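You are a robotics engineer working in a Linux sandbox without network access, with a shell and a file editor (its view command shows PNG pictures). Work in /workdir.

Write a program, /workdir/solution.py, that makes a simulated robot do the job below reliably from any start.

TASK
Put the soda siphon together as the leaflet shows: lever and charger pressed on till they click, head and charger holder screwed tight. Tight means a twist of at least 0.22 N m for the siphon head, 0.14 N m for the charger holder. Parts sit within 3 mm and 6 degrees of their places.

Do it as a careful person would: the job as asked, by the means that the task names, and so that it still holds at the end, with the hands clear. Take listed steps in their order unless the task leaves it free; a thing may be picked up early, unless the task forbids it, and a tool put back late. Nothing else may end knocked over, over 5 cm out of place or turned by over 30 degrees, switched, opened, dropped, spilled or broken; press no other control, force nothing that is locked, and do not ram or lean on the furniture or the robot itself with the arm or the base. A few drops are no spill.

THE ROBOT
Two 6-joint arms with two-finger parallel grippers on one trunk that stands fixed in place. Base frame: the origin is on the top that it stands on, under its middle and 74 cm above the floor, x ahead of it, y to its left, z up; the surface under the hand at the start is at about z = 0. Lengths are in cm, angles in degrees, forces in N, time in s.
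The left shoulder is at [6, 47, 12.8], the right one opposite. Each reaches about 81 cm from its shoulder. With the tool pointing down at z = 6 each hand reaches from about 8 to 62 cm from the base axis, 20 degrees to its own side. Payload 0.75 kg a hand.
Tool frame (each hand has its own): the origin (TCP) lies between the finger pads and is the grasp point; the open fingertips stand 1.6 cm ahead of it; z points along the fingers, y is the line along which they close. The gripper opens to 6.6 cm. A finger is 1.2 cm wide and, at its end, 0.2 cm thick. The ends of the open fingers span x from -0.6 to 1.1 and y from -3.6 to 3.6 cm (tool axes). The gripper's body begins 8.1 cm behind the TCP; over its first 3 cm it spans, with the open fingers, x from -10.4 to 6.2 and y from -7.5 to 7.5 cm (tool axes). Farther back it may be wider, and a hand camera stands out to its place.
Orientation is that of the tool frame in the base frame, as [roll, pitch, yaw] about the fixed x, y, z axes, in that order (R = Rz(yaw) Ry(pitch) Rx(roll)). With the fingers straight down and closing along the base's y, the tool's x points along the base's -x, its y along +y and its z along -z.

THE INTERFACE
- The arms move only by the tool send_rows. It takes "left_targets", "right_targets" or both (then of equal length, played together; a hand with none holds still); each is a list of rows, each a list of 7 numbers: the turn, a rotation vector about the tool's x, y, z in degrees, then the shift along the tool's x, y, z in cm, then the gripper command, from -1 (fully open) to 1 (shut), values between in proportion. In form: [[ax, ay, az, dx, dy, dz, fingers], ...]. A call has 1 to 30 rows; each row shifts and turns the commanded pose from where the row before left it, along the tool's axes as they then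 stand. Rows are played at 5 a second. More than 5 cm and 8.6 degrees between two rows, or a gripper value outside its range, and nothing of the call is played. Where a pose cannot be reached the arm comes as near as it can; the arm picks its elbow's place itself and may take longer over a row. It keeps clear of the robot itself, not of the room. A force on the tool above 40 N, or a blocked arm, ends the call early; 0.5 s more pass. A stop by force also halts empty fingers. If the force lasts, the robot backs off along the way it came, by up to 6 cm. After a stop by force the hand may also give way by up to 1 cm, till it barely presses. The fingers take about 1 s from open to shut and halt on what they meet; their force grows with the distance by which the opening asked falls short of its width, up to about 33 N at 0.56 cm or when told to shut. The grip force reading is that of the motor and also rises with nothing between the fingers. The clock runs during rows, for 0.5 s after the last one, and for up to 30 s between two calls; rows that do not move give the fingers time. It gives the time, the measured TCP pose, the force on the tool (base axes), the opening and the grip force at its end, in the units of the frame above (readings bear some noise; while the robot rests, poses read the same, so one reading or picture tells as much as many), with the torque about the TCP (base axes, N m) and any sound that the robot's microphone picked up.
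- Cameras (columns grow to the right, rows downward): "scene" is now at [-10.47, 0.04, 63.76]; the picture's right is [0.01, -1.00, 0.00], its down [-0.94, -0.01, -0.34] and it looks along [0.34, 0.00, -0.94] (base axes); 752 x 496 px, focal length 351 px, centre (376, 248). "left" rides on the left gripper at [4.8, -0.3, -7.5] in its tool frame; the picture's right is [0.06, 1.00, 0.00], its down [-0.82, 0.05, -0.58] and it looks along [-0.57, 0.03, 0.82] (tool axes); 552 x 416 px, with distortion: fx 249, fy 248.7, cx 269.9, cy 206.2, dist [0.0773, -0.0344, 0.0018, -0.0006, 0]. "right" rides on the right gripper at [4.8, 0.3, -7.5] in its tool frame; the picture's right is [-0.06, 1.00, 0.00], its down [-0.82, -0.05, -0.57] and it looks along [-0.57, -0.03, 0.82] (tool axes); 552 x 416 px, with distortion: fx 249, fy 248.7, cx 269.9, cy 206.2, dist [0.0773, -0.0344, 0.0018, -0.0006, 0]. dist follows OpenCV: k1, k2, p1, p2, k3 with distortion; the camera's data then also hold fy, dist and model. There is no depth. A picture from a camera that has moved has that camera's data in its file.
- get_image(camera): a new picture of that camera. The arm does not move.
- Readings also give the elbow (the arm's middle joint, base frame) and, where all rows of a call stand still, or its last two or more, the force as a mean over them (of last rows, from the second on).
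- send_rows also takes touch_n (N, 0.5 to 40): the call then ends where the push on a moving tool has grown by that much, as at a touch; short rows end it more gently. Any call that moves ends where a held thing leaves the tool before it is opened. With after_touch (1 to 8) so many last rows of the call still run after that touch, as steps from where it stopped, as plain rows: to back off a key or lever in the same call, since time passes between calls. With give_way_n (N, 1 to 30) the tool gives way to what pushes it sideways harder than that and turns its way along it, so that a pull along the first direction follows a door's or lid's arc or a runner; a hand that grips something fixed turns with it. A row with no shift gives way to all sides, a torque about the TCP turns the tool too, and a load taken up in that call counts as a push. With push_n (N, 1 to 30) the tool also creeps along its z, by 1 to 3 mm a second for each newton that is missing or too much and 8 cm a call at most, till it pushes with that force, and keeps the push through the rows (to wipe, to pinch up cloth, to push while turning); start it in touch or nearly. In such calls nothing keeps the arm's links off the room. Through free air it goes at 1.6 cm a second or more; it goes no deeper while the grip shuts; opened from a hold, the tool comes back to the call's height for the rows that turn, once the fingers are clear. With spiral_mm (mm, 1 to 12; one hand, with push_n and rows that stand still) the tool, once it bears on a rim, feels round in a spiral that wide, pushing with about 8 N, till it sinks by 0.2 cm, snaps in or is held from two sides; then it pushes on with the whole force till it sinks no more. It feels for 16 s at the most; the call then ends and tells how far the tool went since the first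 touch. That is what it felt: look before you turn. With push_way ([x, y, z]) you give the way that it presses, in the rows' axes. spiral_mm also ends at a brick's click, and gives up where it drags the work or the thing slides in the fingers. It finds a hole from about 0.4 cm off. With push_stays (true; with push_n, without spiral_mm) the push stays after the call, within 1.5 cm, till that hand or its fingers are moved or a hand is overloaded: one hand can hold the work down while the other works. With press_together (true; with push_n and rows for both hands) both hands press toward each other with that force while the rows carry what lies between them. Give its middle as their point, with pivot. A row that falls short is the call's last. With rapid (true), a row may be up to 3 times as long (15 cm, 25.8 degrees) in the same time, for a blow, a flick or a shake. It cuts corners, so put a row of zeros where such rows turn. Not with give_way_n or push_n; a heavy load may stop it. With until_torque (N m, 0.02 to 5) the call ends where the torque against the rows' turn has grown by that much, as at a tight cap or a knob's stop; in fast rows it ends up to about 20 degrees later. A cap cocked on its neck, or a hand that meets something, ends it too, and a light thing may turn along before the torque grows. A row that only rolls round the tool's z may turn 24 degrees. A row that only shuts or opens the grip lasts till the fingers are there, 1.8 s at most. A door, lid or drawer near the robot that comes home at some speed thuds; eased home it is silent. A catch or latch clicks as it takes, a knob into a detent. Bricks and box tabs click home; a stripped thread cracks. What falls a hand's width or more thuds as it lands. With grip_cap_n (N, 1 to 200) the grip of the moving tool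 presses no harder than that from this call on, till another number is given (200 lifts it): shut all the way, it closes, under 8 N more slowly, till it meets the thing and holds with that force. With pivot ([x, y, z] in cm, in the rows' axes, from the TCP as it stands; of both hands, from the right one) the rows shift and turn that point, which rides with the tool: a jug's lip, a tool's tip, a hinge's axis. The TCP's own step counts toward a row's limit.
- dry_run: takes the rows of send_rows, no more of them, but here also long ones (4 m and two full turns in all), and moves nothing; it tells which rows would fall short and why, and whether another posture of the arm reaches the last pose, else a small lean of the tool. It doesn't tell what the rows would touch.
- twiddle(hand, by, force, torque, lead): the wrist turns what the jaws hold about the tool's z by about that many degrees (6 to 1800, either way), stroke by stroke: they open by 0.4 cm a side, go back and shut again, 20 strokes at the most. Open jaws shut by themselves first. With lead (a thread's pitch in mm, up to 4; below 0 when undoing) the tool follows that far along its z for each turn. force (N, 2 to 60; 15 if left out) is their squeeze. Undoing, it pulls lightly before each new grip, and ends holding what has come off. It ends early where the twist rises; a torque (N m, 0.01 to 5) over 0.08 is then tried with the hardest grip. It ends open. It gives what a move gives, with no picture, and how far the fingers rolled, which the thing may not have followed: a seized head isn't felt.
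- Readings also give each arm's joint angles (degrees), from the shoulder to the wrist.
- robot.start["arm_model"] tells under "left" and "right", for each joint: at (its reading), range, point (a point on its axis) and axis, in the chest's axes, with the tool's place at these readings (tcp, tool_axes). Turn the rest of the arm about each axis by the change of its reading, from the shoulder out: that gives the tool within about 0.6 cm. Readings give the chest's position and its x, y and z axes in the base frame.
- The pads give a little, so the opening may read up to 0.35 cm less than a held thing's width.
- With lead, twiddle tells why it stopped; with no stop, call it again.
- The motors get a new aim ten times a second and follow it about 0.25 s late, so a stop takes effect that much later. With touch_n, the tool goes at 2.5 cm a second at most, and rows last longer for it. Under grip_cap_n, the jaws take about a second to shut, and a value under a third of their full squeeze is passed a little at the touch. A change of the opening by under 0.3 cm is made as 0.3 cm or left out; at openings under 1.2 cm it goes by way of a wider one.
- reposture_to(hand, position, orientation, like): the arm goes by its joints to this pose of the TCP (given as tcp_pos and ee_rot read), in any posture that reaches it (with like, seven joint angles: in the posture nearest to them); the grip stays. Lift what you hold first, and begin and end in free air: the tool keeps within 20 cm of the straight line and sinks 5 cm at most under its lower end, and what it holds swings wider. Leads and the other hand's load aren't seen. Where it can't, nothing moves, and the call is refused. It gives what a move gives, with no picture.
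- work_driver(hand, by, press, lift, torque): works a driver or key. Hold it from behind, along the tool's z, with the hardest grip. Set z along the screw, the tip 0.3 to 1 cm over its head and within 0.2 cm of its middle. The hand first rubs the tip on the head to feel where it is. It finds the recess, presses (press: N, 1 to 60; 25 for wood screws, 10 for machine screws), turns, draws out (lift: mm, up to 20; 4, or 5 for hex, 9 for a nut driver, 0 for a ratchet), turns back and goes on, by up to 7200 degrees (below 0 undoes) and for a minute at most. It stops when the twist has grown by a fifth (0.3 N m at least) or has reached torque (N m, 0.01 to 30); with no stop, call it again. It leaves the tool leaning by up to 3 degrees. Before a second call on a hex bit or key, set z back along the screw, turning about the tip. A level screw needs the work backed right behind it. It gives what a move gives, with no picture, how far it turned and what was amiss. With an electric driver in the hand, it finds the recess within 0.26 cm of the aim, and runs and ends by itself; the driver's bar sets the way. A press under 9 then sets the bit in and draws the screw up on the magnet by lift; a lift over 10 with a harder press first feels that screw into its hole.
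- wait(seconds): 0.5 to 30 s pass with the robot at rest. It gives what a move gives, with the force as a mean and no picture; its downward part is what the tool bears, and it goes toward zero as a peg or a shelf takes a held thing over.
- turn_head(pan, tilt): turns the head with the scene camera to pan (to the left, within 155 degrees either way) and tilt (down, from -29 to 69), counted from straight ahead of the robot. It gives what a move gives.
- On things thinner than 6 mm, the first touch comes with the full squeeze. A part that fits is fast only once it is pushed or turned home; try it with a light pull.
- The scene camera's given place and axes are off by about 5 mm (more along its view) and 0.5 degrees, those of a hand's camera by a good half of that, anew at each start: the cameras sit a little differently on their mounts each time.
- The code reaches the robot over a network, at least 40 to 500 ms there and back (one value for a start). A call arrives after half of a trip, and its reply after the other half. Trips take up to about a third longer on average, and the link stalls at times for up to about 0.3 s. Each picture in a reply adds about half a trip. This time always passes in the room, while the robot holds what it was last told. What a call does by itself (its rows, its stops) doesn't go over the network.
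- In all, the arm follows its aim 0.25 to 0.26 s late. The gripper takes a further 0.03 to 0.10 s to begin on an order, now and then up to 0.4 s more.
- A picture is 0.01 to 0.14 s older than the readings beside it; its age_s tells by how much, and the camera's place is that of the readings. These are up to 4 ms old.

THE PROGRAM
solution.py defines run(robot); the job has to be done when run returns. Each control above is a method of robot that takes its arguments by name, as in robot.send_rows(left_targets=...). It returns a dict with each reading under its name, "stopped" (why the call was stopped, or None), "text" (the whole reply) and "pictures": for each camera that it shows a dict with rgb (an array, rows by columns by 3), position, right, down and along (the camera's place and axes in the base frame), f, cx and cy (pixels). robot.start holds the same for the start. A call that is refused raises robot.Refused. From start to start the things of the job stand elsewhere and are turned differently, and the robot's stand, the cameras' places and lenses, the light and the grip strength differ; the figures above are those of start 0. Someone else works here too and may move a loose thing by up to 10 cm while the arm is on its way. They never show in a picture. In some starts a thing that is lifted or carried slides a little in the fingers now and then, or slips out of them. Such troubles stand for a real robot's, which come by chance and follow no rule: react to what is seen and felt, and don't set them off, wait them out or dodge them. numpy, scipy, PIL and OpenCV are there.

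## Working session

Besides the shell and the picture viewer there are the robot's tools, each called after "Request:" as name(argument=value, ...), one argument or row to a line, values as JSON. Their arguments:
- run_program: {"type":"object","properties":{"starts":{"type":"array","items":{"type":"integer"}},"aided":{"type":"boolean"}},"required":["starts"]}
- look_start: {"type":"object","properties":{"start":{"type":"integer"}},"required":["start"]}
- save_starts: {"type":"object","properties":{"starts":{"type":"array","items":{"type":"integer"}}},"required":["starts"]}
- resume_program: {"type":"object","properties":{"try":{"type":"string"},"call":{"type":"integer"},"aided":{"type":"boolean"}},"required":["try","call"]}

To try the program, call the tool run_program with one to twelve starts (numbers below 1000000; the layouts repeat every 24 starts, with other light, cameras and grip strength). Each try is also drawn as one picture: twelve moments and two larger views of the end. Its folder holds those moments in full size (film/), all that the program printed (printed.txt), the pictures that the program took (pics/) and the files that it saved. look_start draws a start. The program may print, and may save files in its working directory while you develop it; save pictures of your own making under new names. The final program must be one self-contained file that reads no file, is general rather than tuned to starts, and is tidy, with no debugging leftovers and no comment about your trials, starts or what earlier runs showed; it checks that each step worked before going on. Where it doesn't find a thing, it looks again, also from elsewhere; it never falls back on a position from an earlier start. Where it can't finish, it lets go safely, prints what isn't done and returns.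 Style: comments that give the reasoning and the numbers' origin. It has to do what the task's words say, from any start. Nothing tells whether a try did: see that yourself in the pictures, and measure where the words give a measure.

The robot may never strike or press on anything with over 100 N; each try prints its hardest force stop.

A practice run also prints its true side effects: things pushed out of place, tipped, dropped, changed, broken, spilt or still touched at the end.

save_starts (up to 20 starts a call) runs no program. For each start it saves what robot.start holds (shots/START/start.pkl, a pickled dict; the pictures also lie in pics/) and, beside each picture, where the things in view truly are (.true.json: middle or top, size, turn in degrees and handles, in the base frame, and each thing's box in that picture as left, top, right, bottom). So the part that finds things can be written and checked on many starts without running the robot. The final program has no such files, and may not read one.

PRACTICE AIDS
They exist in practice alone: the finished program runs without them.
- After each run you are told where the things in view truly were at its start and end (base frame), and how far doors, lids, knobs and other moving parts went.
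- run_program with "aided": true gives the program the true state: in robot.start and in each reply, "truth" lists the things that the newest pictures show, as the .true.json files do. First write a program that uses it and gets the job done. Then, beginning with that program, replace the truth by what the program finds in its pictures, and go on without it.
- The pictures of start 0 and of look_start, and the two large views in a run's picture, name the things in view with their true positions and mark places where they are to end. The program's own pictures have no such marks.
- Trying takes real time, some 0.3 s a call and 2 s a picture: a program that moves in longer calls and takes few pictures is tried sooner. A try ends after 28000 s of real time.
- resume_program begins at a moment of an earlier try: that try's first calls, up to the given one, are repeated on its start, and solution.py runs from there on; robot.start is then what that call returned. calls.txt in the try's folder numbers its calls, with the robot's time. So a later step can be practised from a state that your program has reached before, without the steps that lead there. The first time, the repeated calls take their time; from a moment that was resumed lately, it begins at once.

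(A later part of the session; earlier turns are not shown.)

```bash
cd /workdir; mkdir -p tools view; cat > tools/tab.py <<'E'
import json,pickle,sys
for s in range(0,40):
    t=json.load(open(f'shots/{s}/pics/000_scene.true.json'))['things']
    d=pickle.load(open(f'shots/{s}/start.pkl','rb'))
    print('== ',s,d['head pan, tilt'],d['left_tcp_pos'],d['right_tcp_pos'],d['chest position'],d['pictures']['scene']['position'], d['arm_model']['left']['point'][1])
    if s<26:
      for o in t: print('   ',o['name'].ljust(20),o['centre'],o['size'],o['yaw'],o['tilt'])
E
python3 tools/tab.py | head -330
```

```text
==  0 [0.4, 70.1] [33.01, 12.86, 26.44] [32.01, -15.23, 26.44] [-0.02, 0.01, 12.8] [-1.047e+01  4.000e-02  6.376e+01] [6.0, 47.0, 0.0]
    soda siphon bottle   [13.5, -25.1, 7.7] [6.3, 6.3, 15.4] -128.0 0
    neck tube            [-3.1, 17.4, 2.4] [2.8, 2.6, 4.8] 15.0 0
    dip tube             [13.0, 26.0, 8.2] [2.8, 2.8, 15.3] -90.0 0
    gasket               [11.2, 7.7, 0.4] [2.8, 2.6, 0.8] 19.0 0
    siphon head          [10.7, -7.2, 2.8] [6.6, 7.9, 5.5] 72.0 0
    siphon lever         [-9.0, -7.1, 0.9] [1.6, 6.1, 1.7] 155.0 0
    soda charger         [21.5, 22.4, 0.9] [1.8, 1.8, 6.5] -135.0 90
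    charger holder       [20.2, 6.7, 1.4] [2.7, 2.7, 7.0] -153.0 90
    leaflet              [38.7, -4.9, 13.3] [42.0, 19.3, 26.5] -88.0 0
    drying block         [13.0, 26.0, 1.5] [19.0, 7.0, 3.0] -90.0 0
    leaflet              [60.1, 1.0, 13.3] [42.0, 19.3, 26.5] 90.0 0
==  1 [20.1, 60.5] [30.43, 41.87, 26.59] [30.08, -46.97, 32.61] [-0.01, -0.01, 12.81] [-9.64  2.32 64.79] [6.0, 47.0, 0.0]
    soda siphon bottle   [20.0, 7.6, 7.7] [6.3, 6.3, 15.4] 100.0 0
    neck tube            [0.9, 10.4, 2.4] [2.8, 2.6, 4.8] 170.0 0
    dip tube             [20.8, 33.2, 8.2] [2.8, 2.8, 15.3] -115.0 0
    gasket               [2.4, 24.6, 0.4] [2.8, 2.6, 0.8] -137.0 0
    siphon head          [17.6, -8.5, 2.8] [6.6, 7.9, 5.5] 12.0 0
    siphon lever         [12.0, -24.3, 0.9] [1.6, 6.1, 1.7] -79.0 0
    soda charger         [22.1, 20.0, 0.9] [1.8, 1.8, 6.5] -176.0 90
    charger holder       [3.8, -13.0, 1.4] [2.7, 2.7, 7.0] -66.0 90
    drying block         [20.8, 33.2, 1.5] [19.0, 7.0, 3.0] -115.0 0
==  2 [1.2, 68.8] [23.79, 34.5, 37.36] [30.05, -47.05, 32.65] [-0.0, 0.0, 12.82] [-10.28   0.11  63.89] [6.0, 47.0, 0.0]
    soda siphon bottle   [14.2, 0.7, 7.7] [6.3, 6.3, 15.4] 154.0 0
    neck tube            [1.2, 12.9, 2.4] [2.8, 2.6, 4.8] 155.0 0
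    dip tube             [9.7, 25.9, 8.2] [2.8, 2.8, 15.3] -79.0 0
    gasket               [-1.5, 30.6, 0.4] [2.8, 2.6, 0.8] 103.0 0
    siphon head          [22.6, 11.6, 2.8] [6.6, 7.9, 5.5] 158.0 0
    siphon lever         [24.2, -11.6, 0.9] [1.6, 6.1, 1.7] -140.0 0
    soda charger         [26.6, 37.7, 0.9] [1.8, 1.8, 6.5] -140.0 90
    charger holder       [-0.3, -29.5, 1.4] [2.7, 2.7, 7.0] -170.0 90
    drying block         [9.7, 25.9, 1.5] [19.0, 7.0, 3.0] -79.0 0
==  3 [-6.5, 66.1] [28.6, 42.43, 34.24] [30.03, -47.04, 32.61] [0.0, 0.01, 12.79] [-9.96 -0.69 64.16] [6.0, 47.0, 0.0]
    soda siphon bottle   [32.3, 24.8, 7.7] [6.3, 6.3, 15.4] -67.0 0
    neck tube            [0.7, 23.1, 2.4] [2.8, 2.6, 4.8] -118.0 0
    dip tube             [18.6, 24.6, 8.2] [2.8, 2.8, 15.3] -108.0 0
    gasket               [3.1, -7.2, 0.4] [2.8, 2.6, 0.8] -175.0 0
    siphon head          [24.2, -15.8, 2.8] [6.6, 7.9, 5.5] -14.0 0
    siphon lever         [17.5, -28.5, 0.9] [1.6, 6.1, 1.7] 33.0 0
    soda charger         [12.5, 7.4, 0.9] [1.8, 1.8, 6.5] 38.0 90
    charger holder       [19.3, -5.6, 1.4] [2.7, 2.7, 7.0] 156.0 90
    drying block         [18.6, 24.6, 1.5] [19.0, 7.0, 3.0] -108.0 0
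==  4 [10.0, 60.7] [33.07, 12.73, 26.39] [31.94, -15.3, 26.42] [0.0, -0.02, 12.81] [-9.34  1.17 64.77] [6.0, 47.0, 0.0]
    soda siphon bottle   [17.8, -23.0, 7.7] [6.3, 6.3, 15.4] 63.0 0
    neck tube            [10.5, 8.1, 2.4] [2.8, 2.6, 4.8] -38.0 0
    dip tube             [26.3, 18.1, 8.2] [2.8, 2.8, 15.3] -93.0 0
    gasket               [24.4, 38.0, 0.4] [2.8, 2.6, 0.8] -59.0 0
    siphon head          [20.2, -1.8, 2.8] [6.6, 7.9, 5.5] 168.0 0
    siphon lever         [7.2, -4.7, 0.9] [1.6, 6.1, 1.7] -178.0 0
    soda charger         [11.0, 26.7, 0.9] [1.8, 1.8, 6.5] -77.0 90
    charger holder       [1.1, -28.3, 1.4] [2.7, 2.7, 7.0] 49.0 90
    leaflet              [42.2, 0.8, 13.3] [42.0, 19.3, 26.5] -88.0 0
    drying block         [26.3, 18.1, 1.5] [19.0, 7.0, 3.0] -93.0 0
    leaflet              [65.1, -4.0, 13.3] [42.0, 19.3, 26.5] 90.0 0
==  5 [-5.6, 66.4] [32.62, 13.88, 26.45] [33.84, -10.54, 26.36] [-0.01, -0.02, 12.82] [-9.99 -0.58 64.13] [6.0, 47.0, 0.0]
    soda siphon bottle   [16.9, 3.2, 7.7] [6.3, 6.3, 15.4] -120.0 0
    neck tube            [3.2, 24.8, 2.4] [2.8, 2.6, 4.8] 27.0 0
    dip tube             [14.2, 25.0, 8.2] [2.8, 2.8, 15.3] -98.0 0
    gasket               [3.6, 19.0, 0.4] [2.8, 2.6, 0.8] -81.0 0
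    siphon head          [12.6, -17.3, 2.8] [6.6, 7.9, 5.5] -172.0 0
    siphon lever         [4.9, -31.0, 0.9] [1.6, 6.1, 1.7] 4.0 0
    soda charger         [8.3, -7.4, 0.9] [1.8, 1.8, 6.5] 52.0 90
    charger holder       [-2.5, -22.6, 1.4] [2.7, 2.7, 7.0] 94.0 90
    leaflet              [38.1, -4.0, 13.3] [42.0, 19.3, 26.5] -87.0 0
    drying block         [14.2, 25.0, 1.5] [19.0, 7.0, 3.0] -98.0 0
    leaflet              [60.1, 1.0, 13.3] [42.0, 19.3, 26.5] 90.0 0
==  6 [-2.8, 68.8] [29.72, 19.34, 29.6] [27.86, -8.21, 29.04] [-0.01, 0.01, 12.79] [-10.28  -0.28  63.89] [6.0, 47.0, 0.0]
    soda siphon bottle   [14.2, 2.8, 7.7] [6.3, 6.3, 15.4] -68.0 0
    neck tube            [7.6, 34.8, 2.4] [2.8, 2.6, 4.8] -106.0 0
    dip tube             [10.8, 18.7, 8.2] [2.8, 2.8, 15.3] -85.0 0
    gasket               [20.0, 9.9, 0.4] [2.8, 2.6, 0.8] 6.0 0
    siphon head          [-0.6, -11.8, 2.8] [6.6, 7.9, 5.5] -74.0 0
    siphon lever         [16.7, -35.2, 0.9] [1.6, 6.1, 1.7] -177.0 0
    soda charger         [7.4, -6.7, 0.9] [1.8, 1.8, 6.5] -98.0 90
    charger holder       [14.9, -20.3, 1.4] [2.7, 2.7, 7.0] 65.0 90
    leaflet              [40.8, 4.7, 13.3] [42.0, 19.3, 26.5] -92.0 0
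    drying block         [10.8, 18.7, 1.5] [19.0, 7.0, 3.0] -85.0 0
    leaflet              [65.1, 6.0, 13.3] [42.0, 19.3, 26.5] 90.0 0
==  7 [3.4, 68.8] [37.55, 44.54, 26.6] [30.07, -47.0, 32.62] [-0.01, -0.0, 12.81] [-10.29   0.35  63.89] [6.0, 47.0, 0.0]
    soda siphon bottle   [6.5, -9.8, 7.7] [6.3, 6.3, 15.4] -105.0 0
    neck tube            [-2.3, 22.1, 2.4] [2.8, 2.6, 4.8] 69.0 0
    dip tube             [16.8, 21.1, 8.2] [2.8, 2.8, 15.3] -89.0 0
    gasket               [-0.9, 13.0, 0.4] [2.8, 2.6, 0.8] -94.0 0
    siphon head          [21.2, -6.5, 2.8] [6.6, 7.9, 5.5] 132.0 0
    siphon lever         [23.4, 4.9, 0.9] [1.6, 6.1, 1.7] 56.0 0
    soda charger         [15.9, 35.5, 0.9] [1.8, 1.8, 6.5] -65.0 90
    charger holder       [6.9, -27.8, 1.4] [2.7, 2.7, 7.0] 161.0 90
    drying block         [16.8, 21.1, 1.5] [19.0, 7.0, 3.0] -89.0 0
==  8 [2.1, 64.8] [26.66, 11.56, 29.75] [33.88, -10.34, 26.32] [-0.01, 0.01, 12.81] [-9.75  0.23 64.31] [6.0, 47.0, 0.0]
    soda siphon bottle   [12.3, -9.7, 7.7] [6.3, 6.3, 15.4] -101.0 0
    neck tube            [0.4, 25.1, 2.4] [2.8, 2.6, 4.8] 13.0 0
    dip tube             [18.0, 21.0, 8.2] [2.8, 2.8, 15.3] -90.0 0
    gasket               [18.8, 6.1, 0.4] [2.8, 2.6, 0.8] -75.0 0
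    siphon head          [30.0, -28.2, 2.8] [6.6, 7.9, 5.5] -15.0 0
    siphon lever         [22.7, -3.0, 0.9] [1.6, 6.1, 1.7] 136.0 0
    soda charger         [11.1, 27.9, 0.9] [1.8, 1.8, 6.5] -62.0 90
    charger holder       [7.0, -27.4, 1.4] [2.7, 2.7, 7.0] -112.0 90
    leaflet              [42.8, 4.8, 13.3] [42.0, 19.3, 26.5] -94.0 0
    drying block         [18.0, 21.0, 1.5] [19.0, 7.0, 3.0] -90.0 0
    leaflet              [65.1, -4.0, 13.3] [42.0, 19.3, 26.5] 90.0 0
==  9 [1.9, 68.8] [30.71, 32.59, 26.55] [30.07, -46.99, 32.57] [0.01, 0.01, 12.81] [-10.28   0.19  63.89] [6.0, 47.0, 0.0]
    soda siphon bottle   [19.2, 24.2, 7.7] [6.3, 6.3, 15.4] 2.0 0
    neck tube            [-13.3, -20.4, 2.4] [2.8, 2.6, 4.8] 72.0 0
    dip tube             [-0.2, -21.1, 8.2] [2.8, 2.8, 15.3] 88.0 0
    gasket               [8.4, -22.1, 0.4] [2.8, 2.6, 0.8] -16.0 0
    siphon head          [8.3, 23.3, 2.8] [6.6, 7.9, 5.5] 58.0 0
    siphon lever         [-2.6, 31.2, 0.9] [1.6, 6.1, 1.7] -48.0 0
    soda charger         [1.7, 11.4, 0.9] [1.8, 1.8, 6.5] 127.0 90
    charger holder       [11.4, -0.5, 1.4] [2.7, 2.7, 7.0] 75.0 90
==  10 [18.4, 65.8] [34.26, 24.09, 26.43] [33.34, -12.0, 26.44] [-0.01, 0.01, 12.8] [-10.2    1.93  64.19] [6.0, 47.0, 0.0]
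    soda siphon bottle   [18.1, -19.1, 7.7] [6.3, 6.3, 15.4] -172.0 0
    neck tube            [10.3, 18.0, 2.4] [2.8, 2.6, 4.8] 128.0 0
    dip tube             [23.7, 20.0, 8.2] [2.8, 2.8, 15.3] -79.0 0
    gasket               [29.5, 36.7, 0.4] [2.8, 2.6, 0.8] 53.0 0
    siphon head          [22.8, 3.2, 2.8] [6.6, 7.9, 5.5] -90.0 0
    siphon lever         [7.6, 7.6, 0.9] [1.6, 6.1, 1.7] 151.0 0
    soda charger         [9.3, 25.2, 0.9] [1.8, 1.8, 6.5] 73.0 90
    charger holder       [12.5, -6.5, 1.4] [2.7, 2.7, 7.0] 169.0 90
    leaflet              [42.5, 8.2, 13.3] [42.0, 19.3, 26.5] -87.0 0
    drying block         [23.7, 20.0, 1.5] [19.0, 7.0, 3.0] -79.0 0
    leaflet              [65.1, 6.0, 13.3] [42.0, 19.3, 26.5] 90.0 0
==  11 [-5.8, 68.8] [28.84, 20.61, 29.31] [28.47, -5.65, 26.36] [-0.0, -0.01, 12.79] [-10.31  -0.57  63.89] [6.0, 47.0, 0.0]
    soda siphon bottle   [21.8, 2.5, 7.7] [6.3, 6.3, 15.4] 109.0 0
    neck tube            [28.8, 29.8, 2.4] [2.8, 2.6, 4.8] 21.0 0
    dip tube             [15.9, 17.7, 8.2] [2.8, 2.8, 15.3] -89.0 0
    gasket               [26.7, 13.5, 0.4] [2.8, 2.6, 0.8] -166.0 0
    siphon head          [21.5, -20.5, 2.8] [6.6, 7.9, 5.5] -31.0 0
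    siphon lever         [26.8, -9.2, 0.9] [1.6, 6.1, 1.7] 83.0 0
    soda charger         [6.7, 23.2, 0.9] [1.8, 1.8, 6.5] -178.0 90
    charger holder       [16.6, -9.1, 1.4] [2.7, 2.7, 7.0] 178.0 90
    leaflet              [42.8, -2.2, 13.3] [42.0, 19.3, 26.5] -87.0 0
    drying block         [15.9, 17.7, 1.5] [19.0, 7.0, 3.0] -89.0 0
    leaflet              [65.1, -4.0, 13.3] [42.0, 19.3, 26.5] 90.0 0
==  12 [-22.6, 68.8] [30.46, 18.11, 26.49] [33.62, -11.39, 26.36] [-0.02, 0.01, 12.78] [-10.72  -2.2   63.89] [6.0, 47.0, 0.0]
    soda siphon bottle   [16.3, -3.6, 7.7] [6.3, 6.3, 15.4] 9.0 0
    neck tube            [15.4, 16.9, 2.4] [2.8, 2.6, 4.8] 13.0 0
    dip tube             [6.0, 16.4, 8.2] [2.8, 2.8, 15.3] -102.0 0
    gasket               [21.9, 17.8, 0.4] [2.8, 2.6, 0.8] 106.0 0
    siphon head          [6.9, -11.8, 2.8] [6.6, 7.9, 5.5] 175.0 0
    siphon lever         [24.9, -13.4, 0.9] [1.6, 6.1, 1.7] 86.0 0
    soda charger         [16.6, 9.5, 0.9] [1.8, 1.8, 6.5] -2.0 90
    charger holder       [15.3, -22.9, 1.4] [2.7, 2.7, 7.0] -52.0 90
    leaflet              [42.2, -2.5, 13.3] [42.0, 19.3, 26.5] -90.0 0
    drying block         [6.0, 16.4, 1.5] [19.0, 7.0, 3.0] -102.0 0
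    leaflet              [65.1, -4.0, 13.3] [42.0, 19.3, 26.5] 90.0 0
==  13 [-8.1, 67.4] [34.18, 9.56, 26.28] [32.74, -13.52, 26.44] [-0.0, 0.0, 12.8] [-10.15  -0.82  64.03] [6.0, 47.0, 0.0]
    soda siphon bottle   [12.0, 3.6, 7.7] [6.3, 6.3, 15.4] -117.0 0
    neck tube            [3.6, 27.0, 2.4] [2.8, 2.6, 4.8] 149.0 0
    dip tube             [20.7, 24.2, 8.2] [2.8, 2.8, 15.3] -83.0 0
    gasket               [19.1, -7.1, 0.4] [2.8, 2.6, 0.8] -10.0 0
    siphon head          [15.3, -21.8, 2.8] [6.6, 7.9, 5.5] 134.0 0
    siphon lever         [4.9, -10.9, 0.9] [1.6, 6.1, 1.7] -5.0 0
    soda charger         [9.0, -10.7, 0.9] [1.8, 1.8, 6.5] -86.0 90
    charger holder       [3.5, -25.7, 1.4] [2.7, 2.7, 7.0] -10.0 90
    leaflet              [42.7, -0.3, 13.3] [42.0, 19.3, 26.5] -94.0 0
    drying block         [20.7, 24.2, 1.5] [19.0, 7.0, 3.0] -83.0 0
    leaflet              [65.1, -4.0, 13.3] [42.0, 19.3, 26.5] 90.0 0
==  14 [7.2, 68.2] [39.66, 47.01, 28.98] [27.44, -39.58, 29.52] [-0.0, -0.01, 12.8] [-10.26   0.72  63.94] [6.0, 47.0, 0.0]
    soda siphon bottle   [6.8, -11.9, 7.7] [6.3, 6.3, 15.4] 108.0 0
    neck tube            [11.6, 26.6, 2.4] [2.8, 2.6, 4.8] 96.0 0
    dip tube             [21.5, 11.8, 8.2] [2.8, 2.8, 15.3] -94.0 0
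    gasket               [1.8, 19.2, 0.4] [2.8, 2.6, 0.8] 145.0 0
    siphon head          [24.9, -9.8, 2.8] [6.6, 7.9, 5.5] 17.0 0
    siphon lever         [15.2, -29.6, 0.9] [1.6, 6.1, 1.7] -113.0 0
    soda charger         [4.3, -20.9, 0.9] [1.8, 1.8, 6.5] 71.0 90
    charger holder       [22.4, -19.8, 1.4] [2.7, 2.7, 7.0] -3.0 90
    leaflet              [43.9, -11.7, 13.3] [42.0, 19.3, 26.5] -90.0 0
==  15 [20.7, 68.8] [24.9, 38.98, 32.32] [30.06, -47.0, 32.64] [-0.0, -0.0, 12.8] [-10.65   2.02  63.88] [6.0, 47.0, 0.0]
    soda siphon bottle   [1.0, 10.7, 7.7] [6.3, 6.3, 15.4] -118.0 0
    neck tube            [21.3, -7.0, 2.4] [2.8, 2.6, 4.8] -40.0 0
    dip tube             [1.2, -20.3, 8.2] [2.8, 2.8, 15.3] 88.0 0
    gasket               [9.2, 11.2, 0.4] [2.8, 2.6, 0.8] -92.0 0
    siphon head          [14.2, 29.0, 2.8] [6.6, 7.9, 5.5] -172.0 0
    siphon lever         [15.3, 11.5, 0.9] [1.6, 6.1, 1.7] -150.0 0
    soda charger         [7.0, -11.9, 0.9] [1.8, 1.8, 6.5] -73.0 90
    charger holder       [2.6, 32.4, 1.4] [2.7, 2.7, 7.0] 122.0 90
==  16 [1.8, 65.7] [28.6, 5.09, 26.37] [34.13, -24.25, 26.51] [0.0, 0.01, 12.79] [-9.87  0.2  64.21] [6.0, 47.0, 0.0]
    soda siphon bottle   [9.4, -15.3, 7.7] [6.3, 6.3, 15.4] -77.0 0
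    neck tube            [8.5, 26.3, 2.4] [2.8, 2.6, 4.8] 29.0 0
    dip tube             [25.2, 22.6, 8.2] [2.8, 2.8, 15.3] -91.0 0
    gasket               [15.3, 29.6, 0.4] [2.8, 2.6, 0.8] 69.0 0
    siphon head          [8.5, -27.1, 2.8] [6.6, 7.9, 5.5] -74.0 0
    siphon lever         [12.8, 9.2, 0.9] [1.6, 6.1, 1.7] -89.0 0
    soda charger         [17.2, 19.8, 0.9] [1.8, 1.8, 6.5] -172.0 90
    charger holder       [12.5, -1.8, 1.4] [2.7, 2.7, 7.0] 67.0 90
    leaflet              [43.1, 6.3, 13.3] [42.0, 19.3, 26.5] -89.0 0
    drying block         [25.2, 22.6, 1.5] [19.0, 7.0, 3.0] -91.0 0
    leaflet              [65.1, 6.0, 13.3] [42.0, 19.3, 26.5] 90.0 0
==  17 [-2.9, 61.4] [30.04, 47.03, 32.04] [28.32, -42.09, 32.32] [-0.0, 0.01, 12.81] [-9.34 -0.33 64.68] [6.0, 47.0, 0.0]
    soda siphon bottle   [19.8, -25.0, 7.7] [6.3, 6.3, 15.4] 11.0 0
    neck tube            [24.1, 20.6, 2.4] [2.8, 2.6, 4.8] 47.0 0
    dip tube             [14.2, 16.7, 8.2] [2.8, 2.8, 15.3] -101.0 0
    gasket               [9.9, -10.2, 0.4] [2.8, 2.6, 0.8] -170.0 0
    siphon head          [22.0, -5.1, 2.8] [6.6, 7.9, 5.5] -59.0 0
    siphon lever         [-1.3, -14.2, 0.9] [1.6, 6.1, 1.7] -31.0 0
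    soda charger         [24.6, -15.5, 0.9] [1.8, 1.8, 6.5] 100.0 90
    charger holder       [8.1, -19.4, 1.4] [2.7, 2.7, 7.0] -121.0 90
==  18 [-10.3, 68.8] [26.86, 37.18, 29.04] [30.03, -47.02, 32.65] [-0.02, 0.0, 12.82] [-10.37  -1.02  63.88] [6.0, 47.0, 0.0]
    soda siphon bottle   [14.8, 28.3, 7.7] [6.3, 6.3, 15.4] -180.0 0
    neck tube            [12.2, 1.2, 2.4] [2.8, 2.6, 4.8] -33.0 0
    dip tube             [0.7, 17.8, 8.2] [2.8, 2.8, 15.3] -63.0 0
    gasket               [-5.0, -11.8, 0.4] [2.8, 2.6, 0.8] -75.0 0
    siphon head          [1.0, -23.5, 2.8] [6.6, 7.9, 5.5] 51.0 0
    soda charger         [9.9, -9.7, 0.9] [1.8, 1.8, 6.5] 138.0 90
    charger holder       [-15.7, -16.7, 1.4] [2.7, 2.7, 7.0] 158.0 90
    drying block         [0.7, 17.8, 1.5] [19.0, 7.0, 3.0] -63.0 0
==  19 [-5.5, 68.8] [33.26, 41.27, 29.9] [30.02, -46.99, 32.61] [0.02, 0.01, 12.81] [-10.31  -0.54  63.88] [6.0, 47.0, 0.0]
    soda siphon bottle   [27.9, 30.8, 7.7] [6.3, 6.3, 15.4] 21.0 0
    neck tube            [11.0, 0.0, 2.4] [2.8, 2.6, 4.8] -161.0 0
    dip tube             [10.7, 26.4, 8.2] [2.8, 2.8, 15.3] -91.0 0
    gasket               [-14.1, 19.9, 0.4] [2.8, 2.6, 0.8] -38.0 0
    siphon head          [2.8, -29.0, 2.8] [6.6, 7.9, 5.5] -82.0 0
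    siphon lever         [6.8, -11.5, 0.9] [1.6, 6.1, 1.7] -154.0 0
    soda charger         [9.7, 13.3, 0.9] [1.8, 1.8, 6.5] -170.0 90
    charger holder       [-5.2, -10.4, 1.4] [2.7, 2.7, 7.0] 122.0 90
    drying block         [10.7, 26.4, 1.5] [19.0, 7.0, 3.0] -91.0 0
==  20 [17.7, 68.8] [30.06, 47.04, 32.59] [29.37, -35.95, 35.69] [-0.0, -0.02, 12.8] [-10.55   1.74  63.89] [6.0, 47.0, 0.0]
    soda siphon bottle   [6.3, -17.6, 7.7] [6.3, 6.3, 15.4] 145.0 0
    neck tube            [-2.2, 16.7, 2.4] [2.8, 2.6, 4.8] 37.0 0
    dip tube             [14.0, 17.0, 8.2] [2.8, 2.8, 15.3] -78.0 0
    gasket               [-5.9, 22.8, 0.4] [2.8, 2.6, 0.8] 66.0 0
    siphon head          [20.8, -3.8, 2.8] [6.6, 7.9, 5.5] 139.0 0
    siphon lever         [-9.0, -9.0, 0.9] [1.6, 6.1, 1.7] -171.0 0
    soda charger         [11.4, -3.0, 0.9] [1.8, 1.8, 6.5] 130.0 90
    charger holder       [18.9, -25.6, 1.4] [2.7, 2.7, 7.0] -95.0 90
    leaflet              [38.5, -8.1, 13.3] [42.0, 19.3, 26.5] -89.0 0
==  21 [-6.2, 68.8] [29.58, 19.59, 26.46] [30.05, -47.01, 32.66] [0.01, -0.0, 12.8] [-10.31  -0.62  63.88] [6.0, 47.0, 0.0]
    soda siphon bottle   [15.2, -6.6, 7.7] [6.3, 6.3, 15.4] -155.0 0
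    neck tube            [11.4, 18.2, 2.4] [2.8, 2.6, 4.8] 126.0 0
    dip tube             [24.9, 22.5, 8.2] [2.8, 2.8, 15.3] -82.0 0
    gasket               [-0.7, 33.9, 0.4] [2.8, 2.6, 0.8] 48.0 0
    siphon head          [4.3, -23.7, 2.8] [6.6, 7.9, 5.5] -143.0 0
    siphon lever         [25.6, -7.5, 0.9] [1.6, 6.1, 1.7] -160.0 0
    soda charger         [10.4, 33.9, 0.9] [1.8, 1.8, 6.5] -20.0 90
    charger holder       [10.5, 9.7, 1.4] [2.7, 2.7, 7.0] 17.0 90
    leaflet              [42.5, 5.9, 13.3] [42.0, 19.3, 26.5] -92.0 0
    drying block         [24.9, 22.5, 1.5] [19.0, 7.0, 3.0] -82.0 0
    leaflet              [65.1, 6.0, 13.3] [42.0, 19.3, 26.5] 90.0 0
==  22 [1.2, 68.8] [26.85, 11.05, 30.27] [39.7, -47.08, 30.1] [-0.02, 0.01, 12.8] [-10.28   0.12  63.89] [6.0, 47.0, 0.0]
    soda siphon bottle   [24.9, -10.7, 7.7] [6.3, 6.3, 15.4] -111.0 0
    neck tube            [-0.5, 15.2, 2.4] [2.8, 2.6, 4.8] 94.0 0
    dip tube             [16.5, 28.6, 8.2] [2.8, 2.8, 15.3] -94.0 0
    gasket               [20.3, 44.5, 0.4] [2.8, 2.6, 0.8] -95.0 0
    siphon head          [15.4, -27.7, 2.8] [6.6, 7.9, 5.5] -174.0 0
    siphon lever         [10.3, 6.8, 0.9] [1.6, 6.1, 1.7] -170.0 0
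    soda charger         [16.7, 12.2, 0.9] [1.8, 1.8, 6.5] 159.0 90
    charger holder       [14.7, -2.1, 1.4] [2.7, 2.7, 7.0] -130.0 90
    leaflet              [41.3, 2.5, 13.3] [42.0, 19.3, 26.5] -88.0 0
    drying block         [16.5, 28.6, 1.5] [19.0, 7.0, 3.0] -94.0 0
==  23 [-2.8, 68.8] [39.68, 46.95, 26.18] [29.71, -34.27, 26.68] [0.01, 0.0, 12.8] [-10.28  -0.28  63.89] [6.0, 47.0, 0.0]
    soda siphon bottle   [10.8, -30.3, 7.7] [6.3, 6.3, 15.4] 10.0 0
    neck tube            [25.0, 26.8, 2.4] [2.8, 2.6, 4.8] 49.0 0
    dip tube             [7.5, 16.5, 8.2] [2.8, 2.8, 15.3] -108.0 0
    gasket               [21.3, 10.6, 0.4] [2.8, 2.6, 0.8] -123.0 0
    siphon head          [20.2, -2.9, 2.8] [6.6, 7.9, 5.5] 57.0 0
    siphon lever         [27.0, -27.8, 0.9] [1.6, 6.1, 1.7] -160.0 0
    soda charger         [18.0, -20.1, 0.9] [1.8, 1.8, 6.5] 111.0 90
    charger holder       [9.4, -7.6, 1.4] [2.7, 2.7, 7.0] 140.0 90
    leaflet              [42.9, -4.0, 13.3] [42.0, 19.3, 26.5] -88.0 0
==  24 [-7.1, 69.1] [34.37, 8.67, 26.34] [30.92, -17.32, 26.5] [0.01, 0.01, 12.8] [-10.38  -0.7   63.85] [6.0, 47.0, 0.0]
    soda siphon bottle   [13.5, -25.1, 7.7] [6.3, 6.3, 15.4] -128.0 0
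    neck tube            [-3.1, 17.4, 2.4] [2.8, 2.6, 4.8] 15.0 0
    dip tube             [13.0, 26.0, 8.2] [2.8, 2.8, 15.3] -90.0 0
    gasket               [11.2, 7.7, 0.4] [2.8, 2.6, 0.8] 19.0 0
    siphon head          [10.7, -7.2, 2.8] [6.6, 7.9, 5.5] 72.0 0
    siphon lever         [-9.0, -7.1, 0.9] [1.6, 6.1, 1.7] 155.0 0
    soda charger         [21.5, 22.4, 0.9] [1.8, 1.8, 6.5] -135.0 90
    charger holder       [20.2, 6.7, 1.4] [2.7, 2.7, 7.0] -153.0 90
    leaflet              [38.7, -4.9, 13.3] [42.0, 19.3, 26.5] -88.0 0
    leaflet              [60.1, 1.0, 13.3] [42.0, 19.3, 26.5] 90.0 0
    drying block         [13.0, 26.0, 1.5] [19.0, 7.0, 3.0] -90.0 0
==  25 [22.1, 66.9] [35.44, 43.03, 26.54] [30.08, -46.98, 32.61] [-0.02, 0.02, 12.79] [-10.47   2.24  64.07] [6.0, 47.0, 0.0]
    soda siphon bottle   [20.0, 7.6, 7.7] [6.3, 6.3, 15.4] 100.0 0
    neck tube            [0.9, 10.4, 2.4] [2.8, 2.6, 4.8] 170.0 0
    dip tube             [20.8, 33.2, 8.2] [2.8, 2.8, 15.3] -115.0 0
    gasket               [2.4, 24.6, 0.4] [2.8, 2.6, 0.8] -137.0 0
    siphon head          [17.6, -8.5, 2.8] [6.6, 7.9, 5.5] 12.0 0
    siphon lever         [12.0, -24.3, 0.9] [1.6, 6.1, 1.7] -79.0 0
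    soda charger         [22.1, 20.0, 0.9] [1.8, 1.8, 6.5] -176.0 90
    charger holder       [3.8, -13.0, 1.4] [2.7, 2.7, 7.0] -66.0 90
    drying block         [20.8, 33.2, 1.5] [19.0, 7.0, 3.0] -115.0 0
==  26 [-8.0, 68.8] [25.8, 38.01, 36.76] [30.03, -47.03, 32.64] [-0.01, -0.02, 12.8] [-10.34  -0.79  63.89] [6.0, 47.0, 0.0]
==  27 [-6.6, 68.3] [28.49, 30.7, 35.1] [30.03, -46.99, 32.61] [0.02, 0.01, 12.79] [-10.25  -0.66  63.94] [6.0, 47.0, 0.0]
==  28 [4.9, 68.8] [33.09, 12.66, 26.37] [31.73, -15.7, 26.45] [0.02, -0.01, 12.81] [-10.3    0.5   63.89] [6.0, 47.0, 0.0]
==  29 [4.3, 65.5] [32.58, 14.0, 26.48] [33.86, -10.48, 26.37] [-0.0, -0.02, 12.81] [-9.87  0.47 64.23] [6.0, 47.0, 0.0]
==  30 [-4.4, 64.4] [31.63, 16.01, 26.54] [28.59, -5.19, 26.33] [-0.02, -0.02, 12.78] [-9.72 -0.48 64.35] [6.0, 47.0, 0.0]
==  31 [-7.0, 68.8] [30.29, 28.94, 34.0] [30.06, -47.0, 32.57] [0.0, 0.03, 12.8] [-10.32  -0.69  63.89] [6.0, 47.0, 0.0]
==  32 [4.5, 65.9] [32.65, 13.83, 26.41] [32.24, -14.61, 26.46] [0.0, 0.01, 12.79] [-9.92  0.49 64.18] [6.0, 47.0, 0.0]
==  33 [-9.0, 68.8] [33.38, 47.3, 31.53] [30.03, -47.0, 32.57] [0.0, -0.01, 12.8] [-10.35  -0.9   63.89] [6.0, 47.0, 0.0]
==  34 [19.8, 63.4] [34.45, 23.8, 26.42] [28.46, -5.5, 26.42] [-0.01, 0.02, 12.8] [-9.96  2.17 64.45] [6.0, 47.0, 0.0]
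==  35 [-8.5, 62.9] [33.86, 24.62, 26.55] [28.68, -4.4, 26.33] [0.0, 0.01, 12.79] [-9.58 -0.95 64.52] [6.0, 47.0, 0.0]
==  36 [2.3, 68.0] [31.49, 16.34, 26.49] [33.2, -12.41, 26.36] [-0.02, -0.01, 12.8] [-10.18   0.24  63.96] [6.0, 47.0, 0.0]
==  37 [4.2, 68.5] [32.27, 14.69, 26.42] [32.4, -14.36, 26.42] [-0.01, 0.01, 12.8] [-10.25   0.43  63.92] [6.0, 47.0, 0.0]
==  38 [-12.4, 62.2] [39.69, 47.0, 29.65] [33.48, -49.26, 30.15] [-0.01, -0.02, 12.8] [-9.58 -1.42 64.6 ] [6.0, 47.0, 0.0]
==  39 [3.2, 68.8] [30.96, 38.62, 35.22] [30.06, -47.01, 32.65] [0.0, -0.01, 12.8] [-10.29   0.33  63.89] [6.0, 47.0, 0.0]
```

```bash
cd /workdir; cat > tools/sheet.py <<'E'
import cv2,sys,numpy as np
def sheet(files,cols,out,scale=1.0,labels=None):
    ims=[cv2.imread(f) if isinstance(f,str) else f for f in files]
    ims=[cv2.resize(i,None,fx=scale,fy=scale,interpolation=cv2.INTER_AREA if scale<1 else cv2.INTER_CUBIC) for i in ims]
    h=max(i.shape[0] for i in ims); w=max(i.shape[1] for i in ims)
    rows=(len(ims)+cols-1)//cols
    S=np.zeros((rows*h,cols*w,3),np.uint8)
    for k,i in enumerate(ims):
        r,c=divmod(k,cols); S[r*h:r*h+i.shape[0],c*w:c*w+i.shape[1]]=i
        if labels: 
            cv2.putText(S,str(labels[k]),(c*w+4,r*h+16),0,0.5,(0,0,0),3);cv2.putText(S,str(labels[k]),(c*w+4,r*h+16),0,0.5,(0,255,255),1)
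    cv2.imwrite(out,S)
if __name__=='__main__':
    out=sys.argv[1];cols=int(sys.argv[2]);sc=float(sys.argv[3]);f=sys.argv[4:]
    sheet(f,cols,out,sc,[x.split('/')[-1][:-4] if len(set(y.split('/')[-1] for y in f))>1 else x.split('/')[1] for x in f])
E
python3 tools/sheet.py view/a.png 3 0.85 $(for i in 2 3 4 6 7 9 14 15 18; do echo shots/$i/pics/000_scene.png; done)
```

```text
(no output)
```

View /workdir/view/a.png

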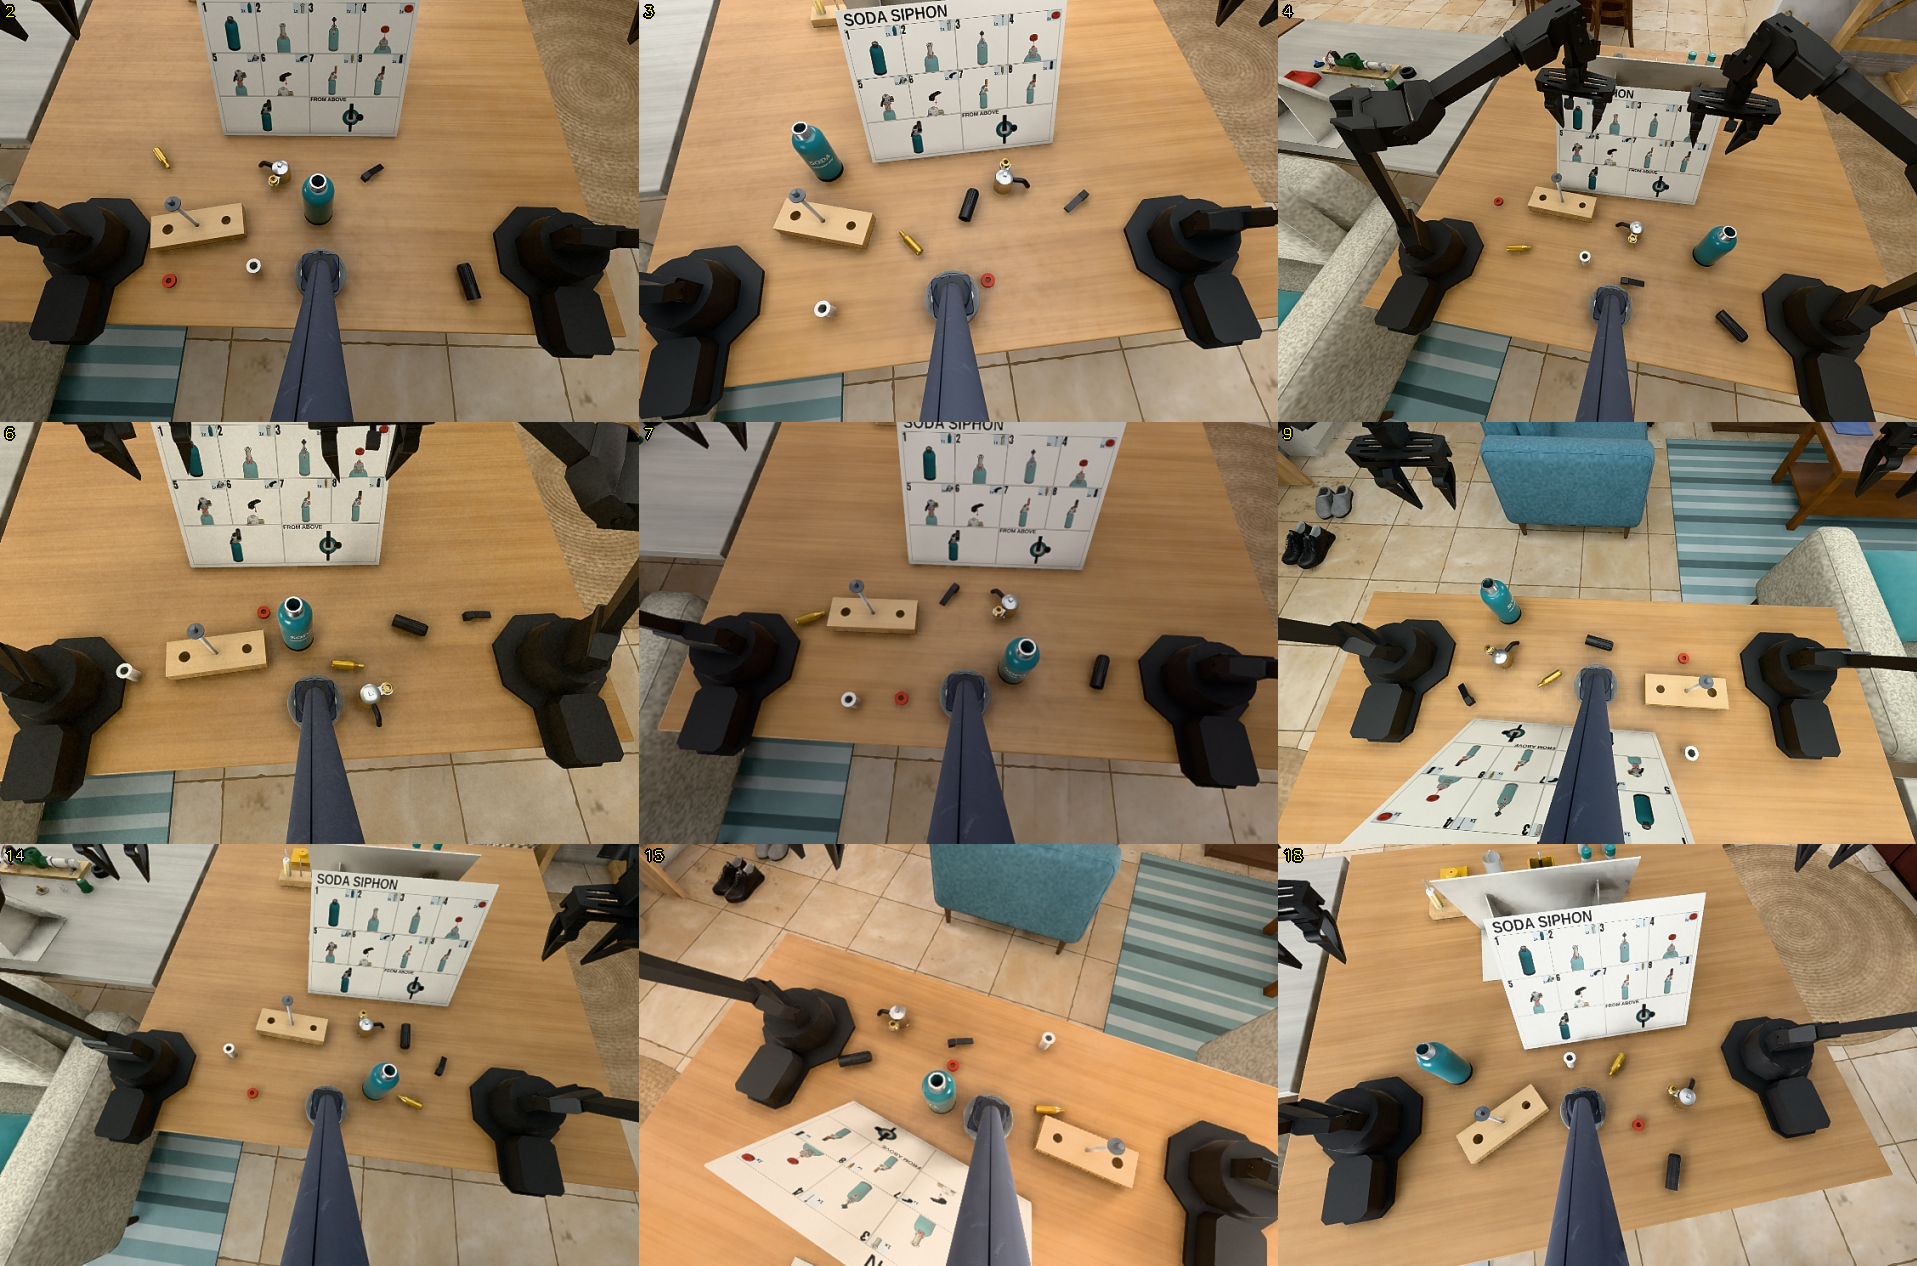

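```bash
cd /workdir; python3 tools/sheet.py view/a.png 3 0.85 $(for i in 5 8 10 11 12 13 16 17 19 20 21 22; do echo shots/$i/pics/000_scene.png; done)
```

```text
(no output)
```

View /workdir/view/a.png

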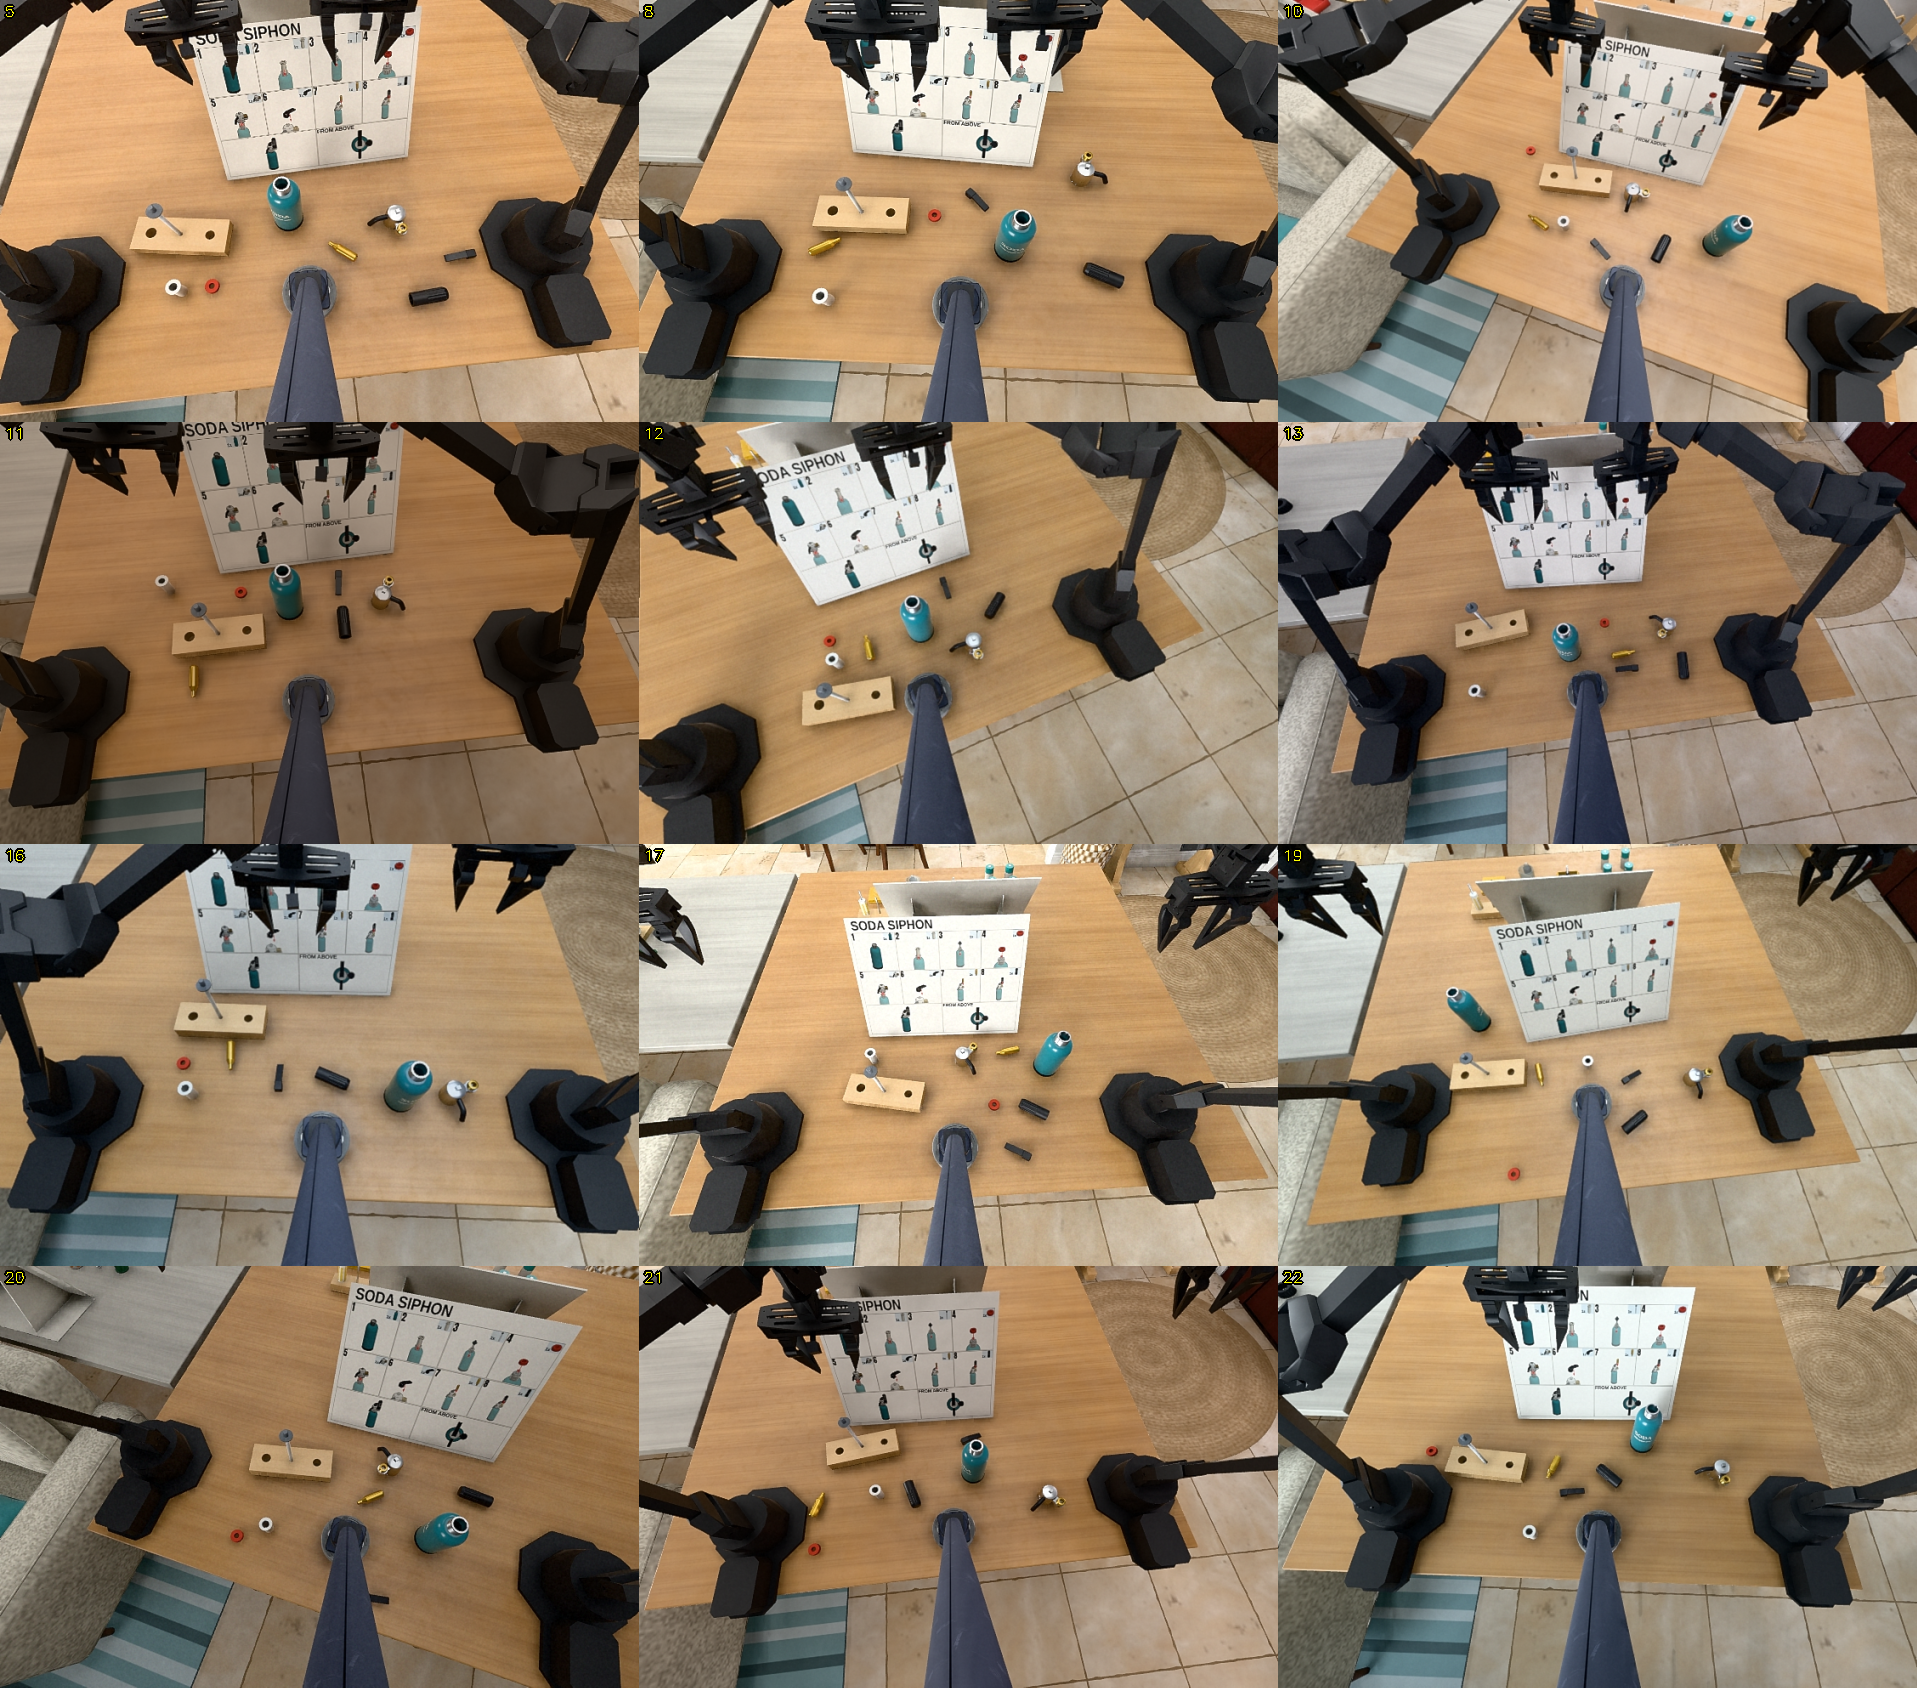

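```bash
cd /workdir; mkdir -p exp; cat > exp/base.py <<'E'
import numpy as np, time, pickle, cv2
from scipy.spatial.transform import Rotation as Rot
np.set_printoptions(precision=2,suppress=True,linewidth=200)
def RPY(a): return Rot.from_euler('xyz',a,degrees=True).as_matrix()
def RV(v): return Rot.from_rotvec(np.radians(v)).as_matrix()
def LOG(R): return np.degrees(Rot.from_matrix(R).as_rotvec())
DOWN=np.diag([-1.,1,-1])
def down(yaw=0,pitch=0): return RV([0,0,yaw])@RV([0,-pitch,0])@DOWN
class Bot:
    def __init__(s,robot):
        s.r=robot; s.last=robot.start
        s.cmd={h:s.pose(h) for h in('left','right')}
        s.g={'left':-1,'right':-1}; s.log=[]
    def pose(s,h): return np.array(s.last[h+'_tcp_pos'],float),RPY(s.last[h+'_ee_rot'])
    def rows(s,h,p,R,g=None,step=3,astep=8,hold=0):
        p0,R0=s.cmd[h]; p=np.array(p,float)
        if g is not None: s.g[h]=g
        w=LOG(R0.T@R); n=int(max(1,np.ceil(np.linalg.norm(p-p0)/step),np.ceil(np.linalg.norm(w)/astep)))
        out=[];Rk=R0
        for k in range(n):
            out.append([*map(float,w/n),*map(float,Rk.T@(p-p0)/n),s.g[h]]); Rk=Rk@RV(w/n)
        out+=[[0,0,0,0,0,0,s.g[h]]]*hold
        s.cmd[h]=(p,R); return out
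    def move(s,h,p,R,g=None,step=3,astep=8,hold=0,**kw):
        rows=s.rows(h,p,R,g,step,astep,hold)
        for i in range(0,len(rows),30):
            t=time.time()
            s.last=s.r.send_rows(**{h+'_targets':rows[i:i+30]},**kw)
            q,Q=s.pose(h)
            print('move',h,np.array(p),'err',q-p,LOG(Q@R.T),'F',s.last[h+'_force'],'T',s.last[h+'_torque'],'w',s.last[h+'_gripper_width'],'stop',s.last['stopped'],'t',s.last['time'],'real %.1f'%(time.time()-t),list(s.last['pictures']),flush=True)
            if s.last['stopped']: print(s.last['text']); break
        return s.last
    def pic(s,c,name=None):
        r=s.r.get_image(camera=c); s.log.append((name,c,r,dict(s.last,pictures=None))); return r
    def save(s): pickle.dump(s.log,open('log.pkl','wb'))
CAMP=np.array([4.8,0,-7.5])
E
cat exp/base.py > solution.py; cat >> solution.py <<'E'
def run(robot):
    b=Bot(robot)
    print(dir(robot))
    r=b.move('left',[22,12,27],down()); print(r['text'])
    r=b.pic('left'); print(r['text'], r.keys())
    b.move('right',[20,-30,30],down())
    n=np.array([-0.81,0,0.59])
    R=down(0,19)
    for h,ys in(('left',(10.,0.)),('right',(-10.,-20.))):
      for f in (0.72,0.42,0.2):
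        for y in ys:
            c=np.array([29+19.3*f,y,26.5*f])+n*12.5
            b.move(h,c-R@CAMP,R); b.pic(h)
      b.move(h,[15,30 if h=='left' else -30,30],down())
    b.save()
E
```

```text
(no output)
```

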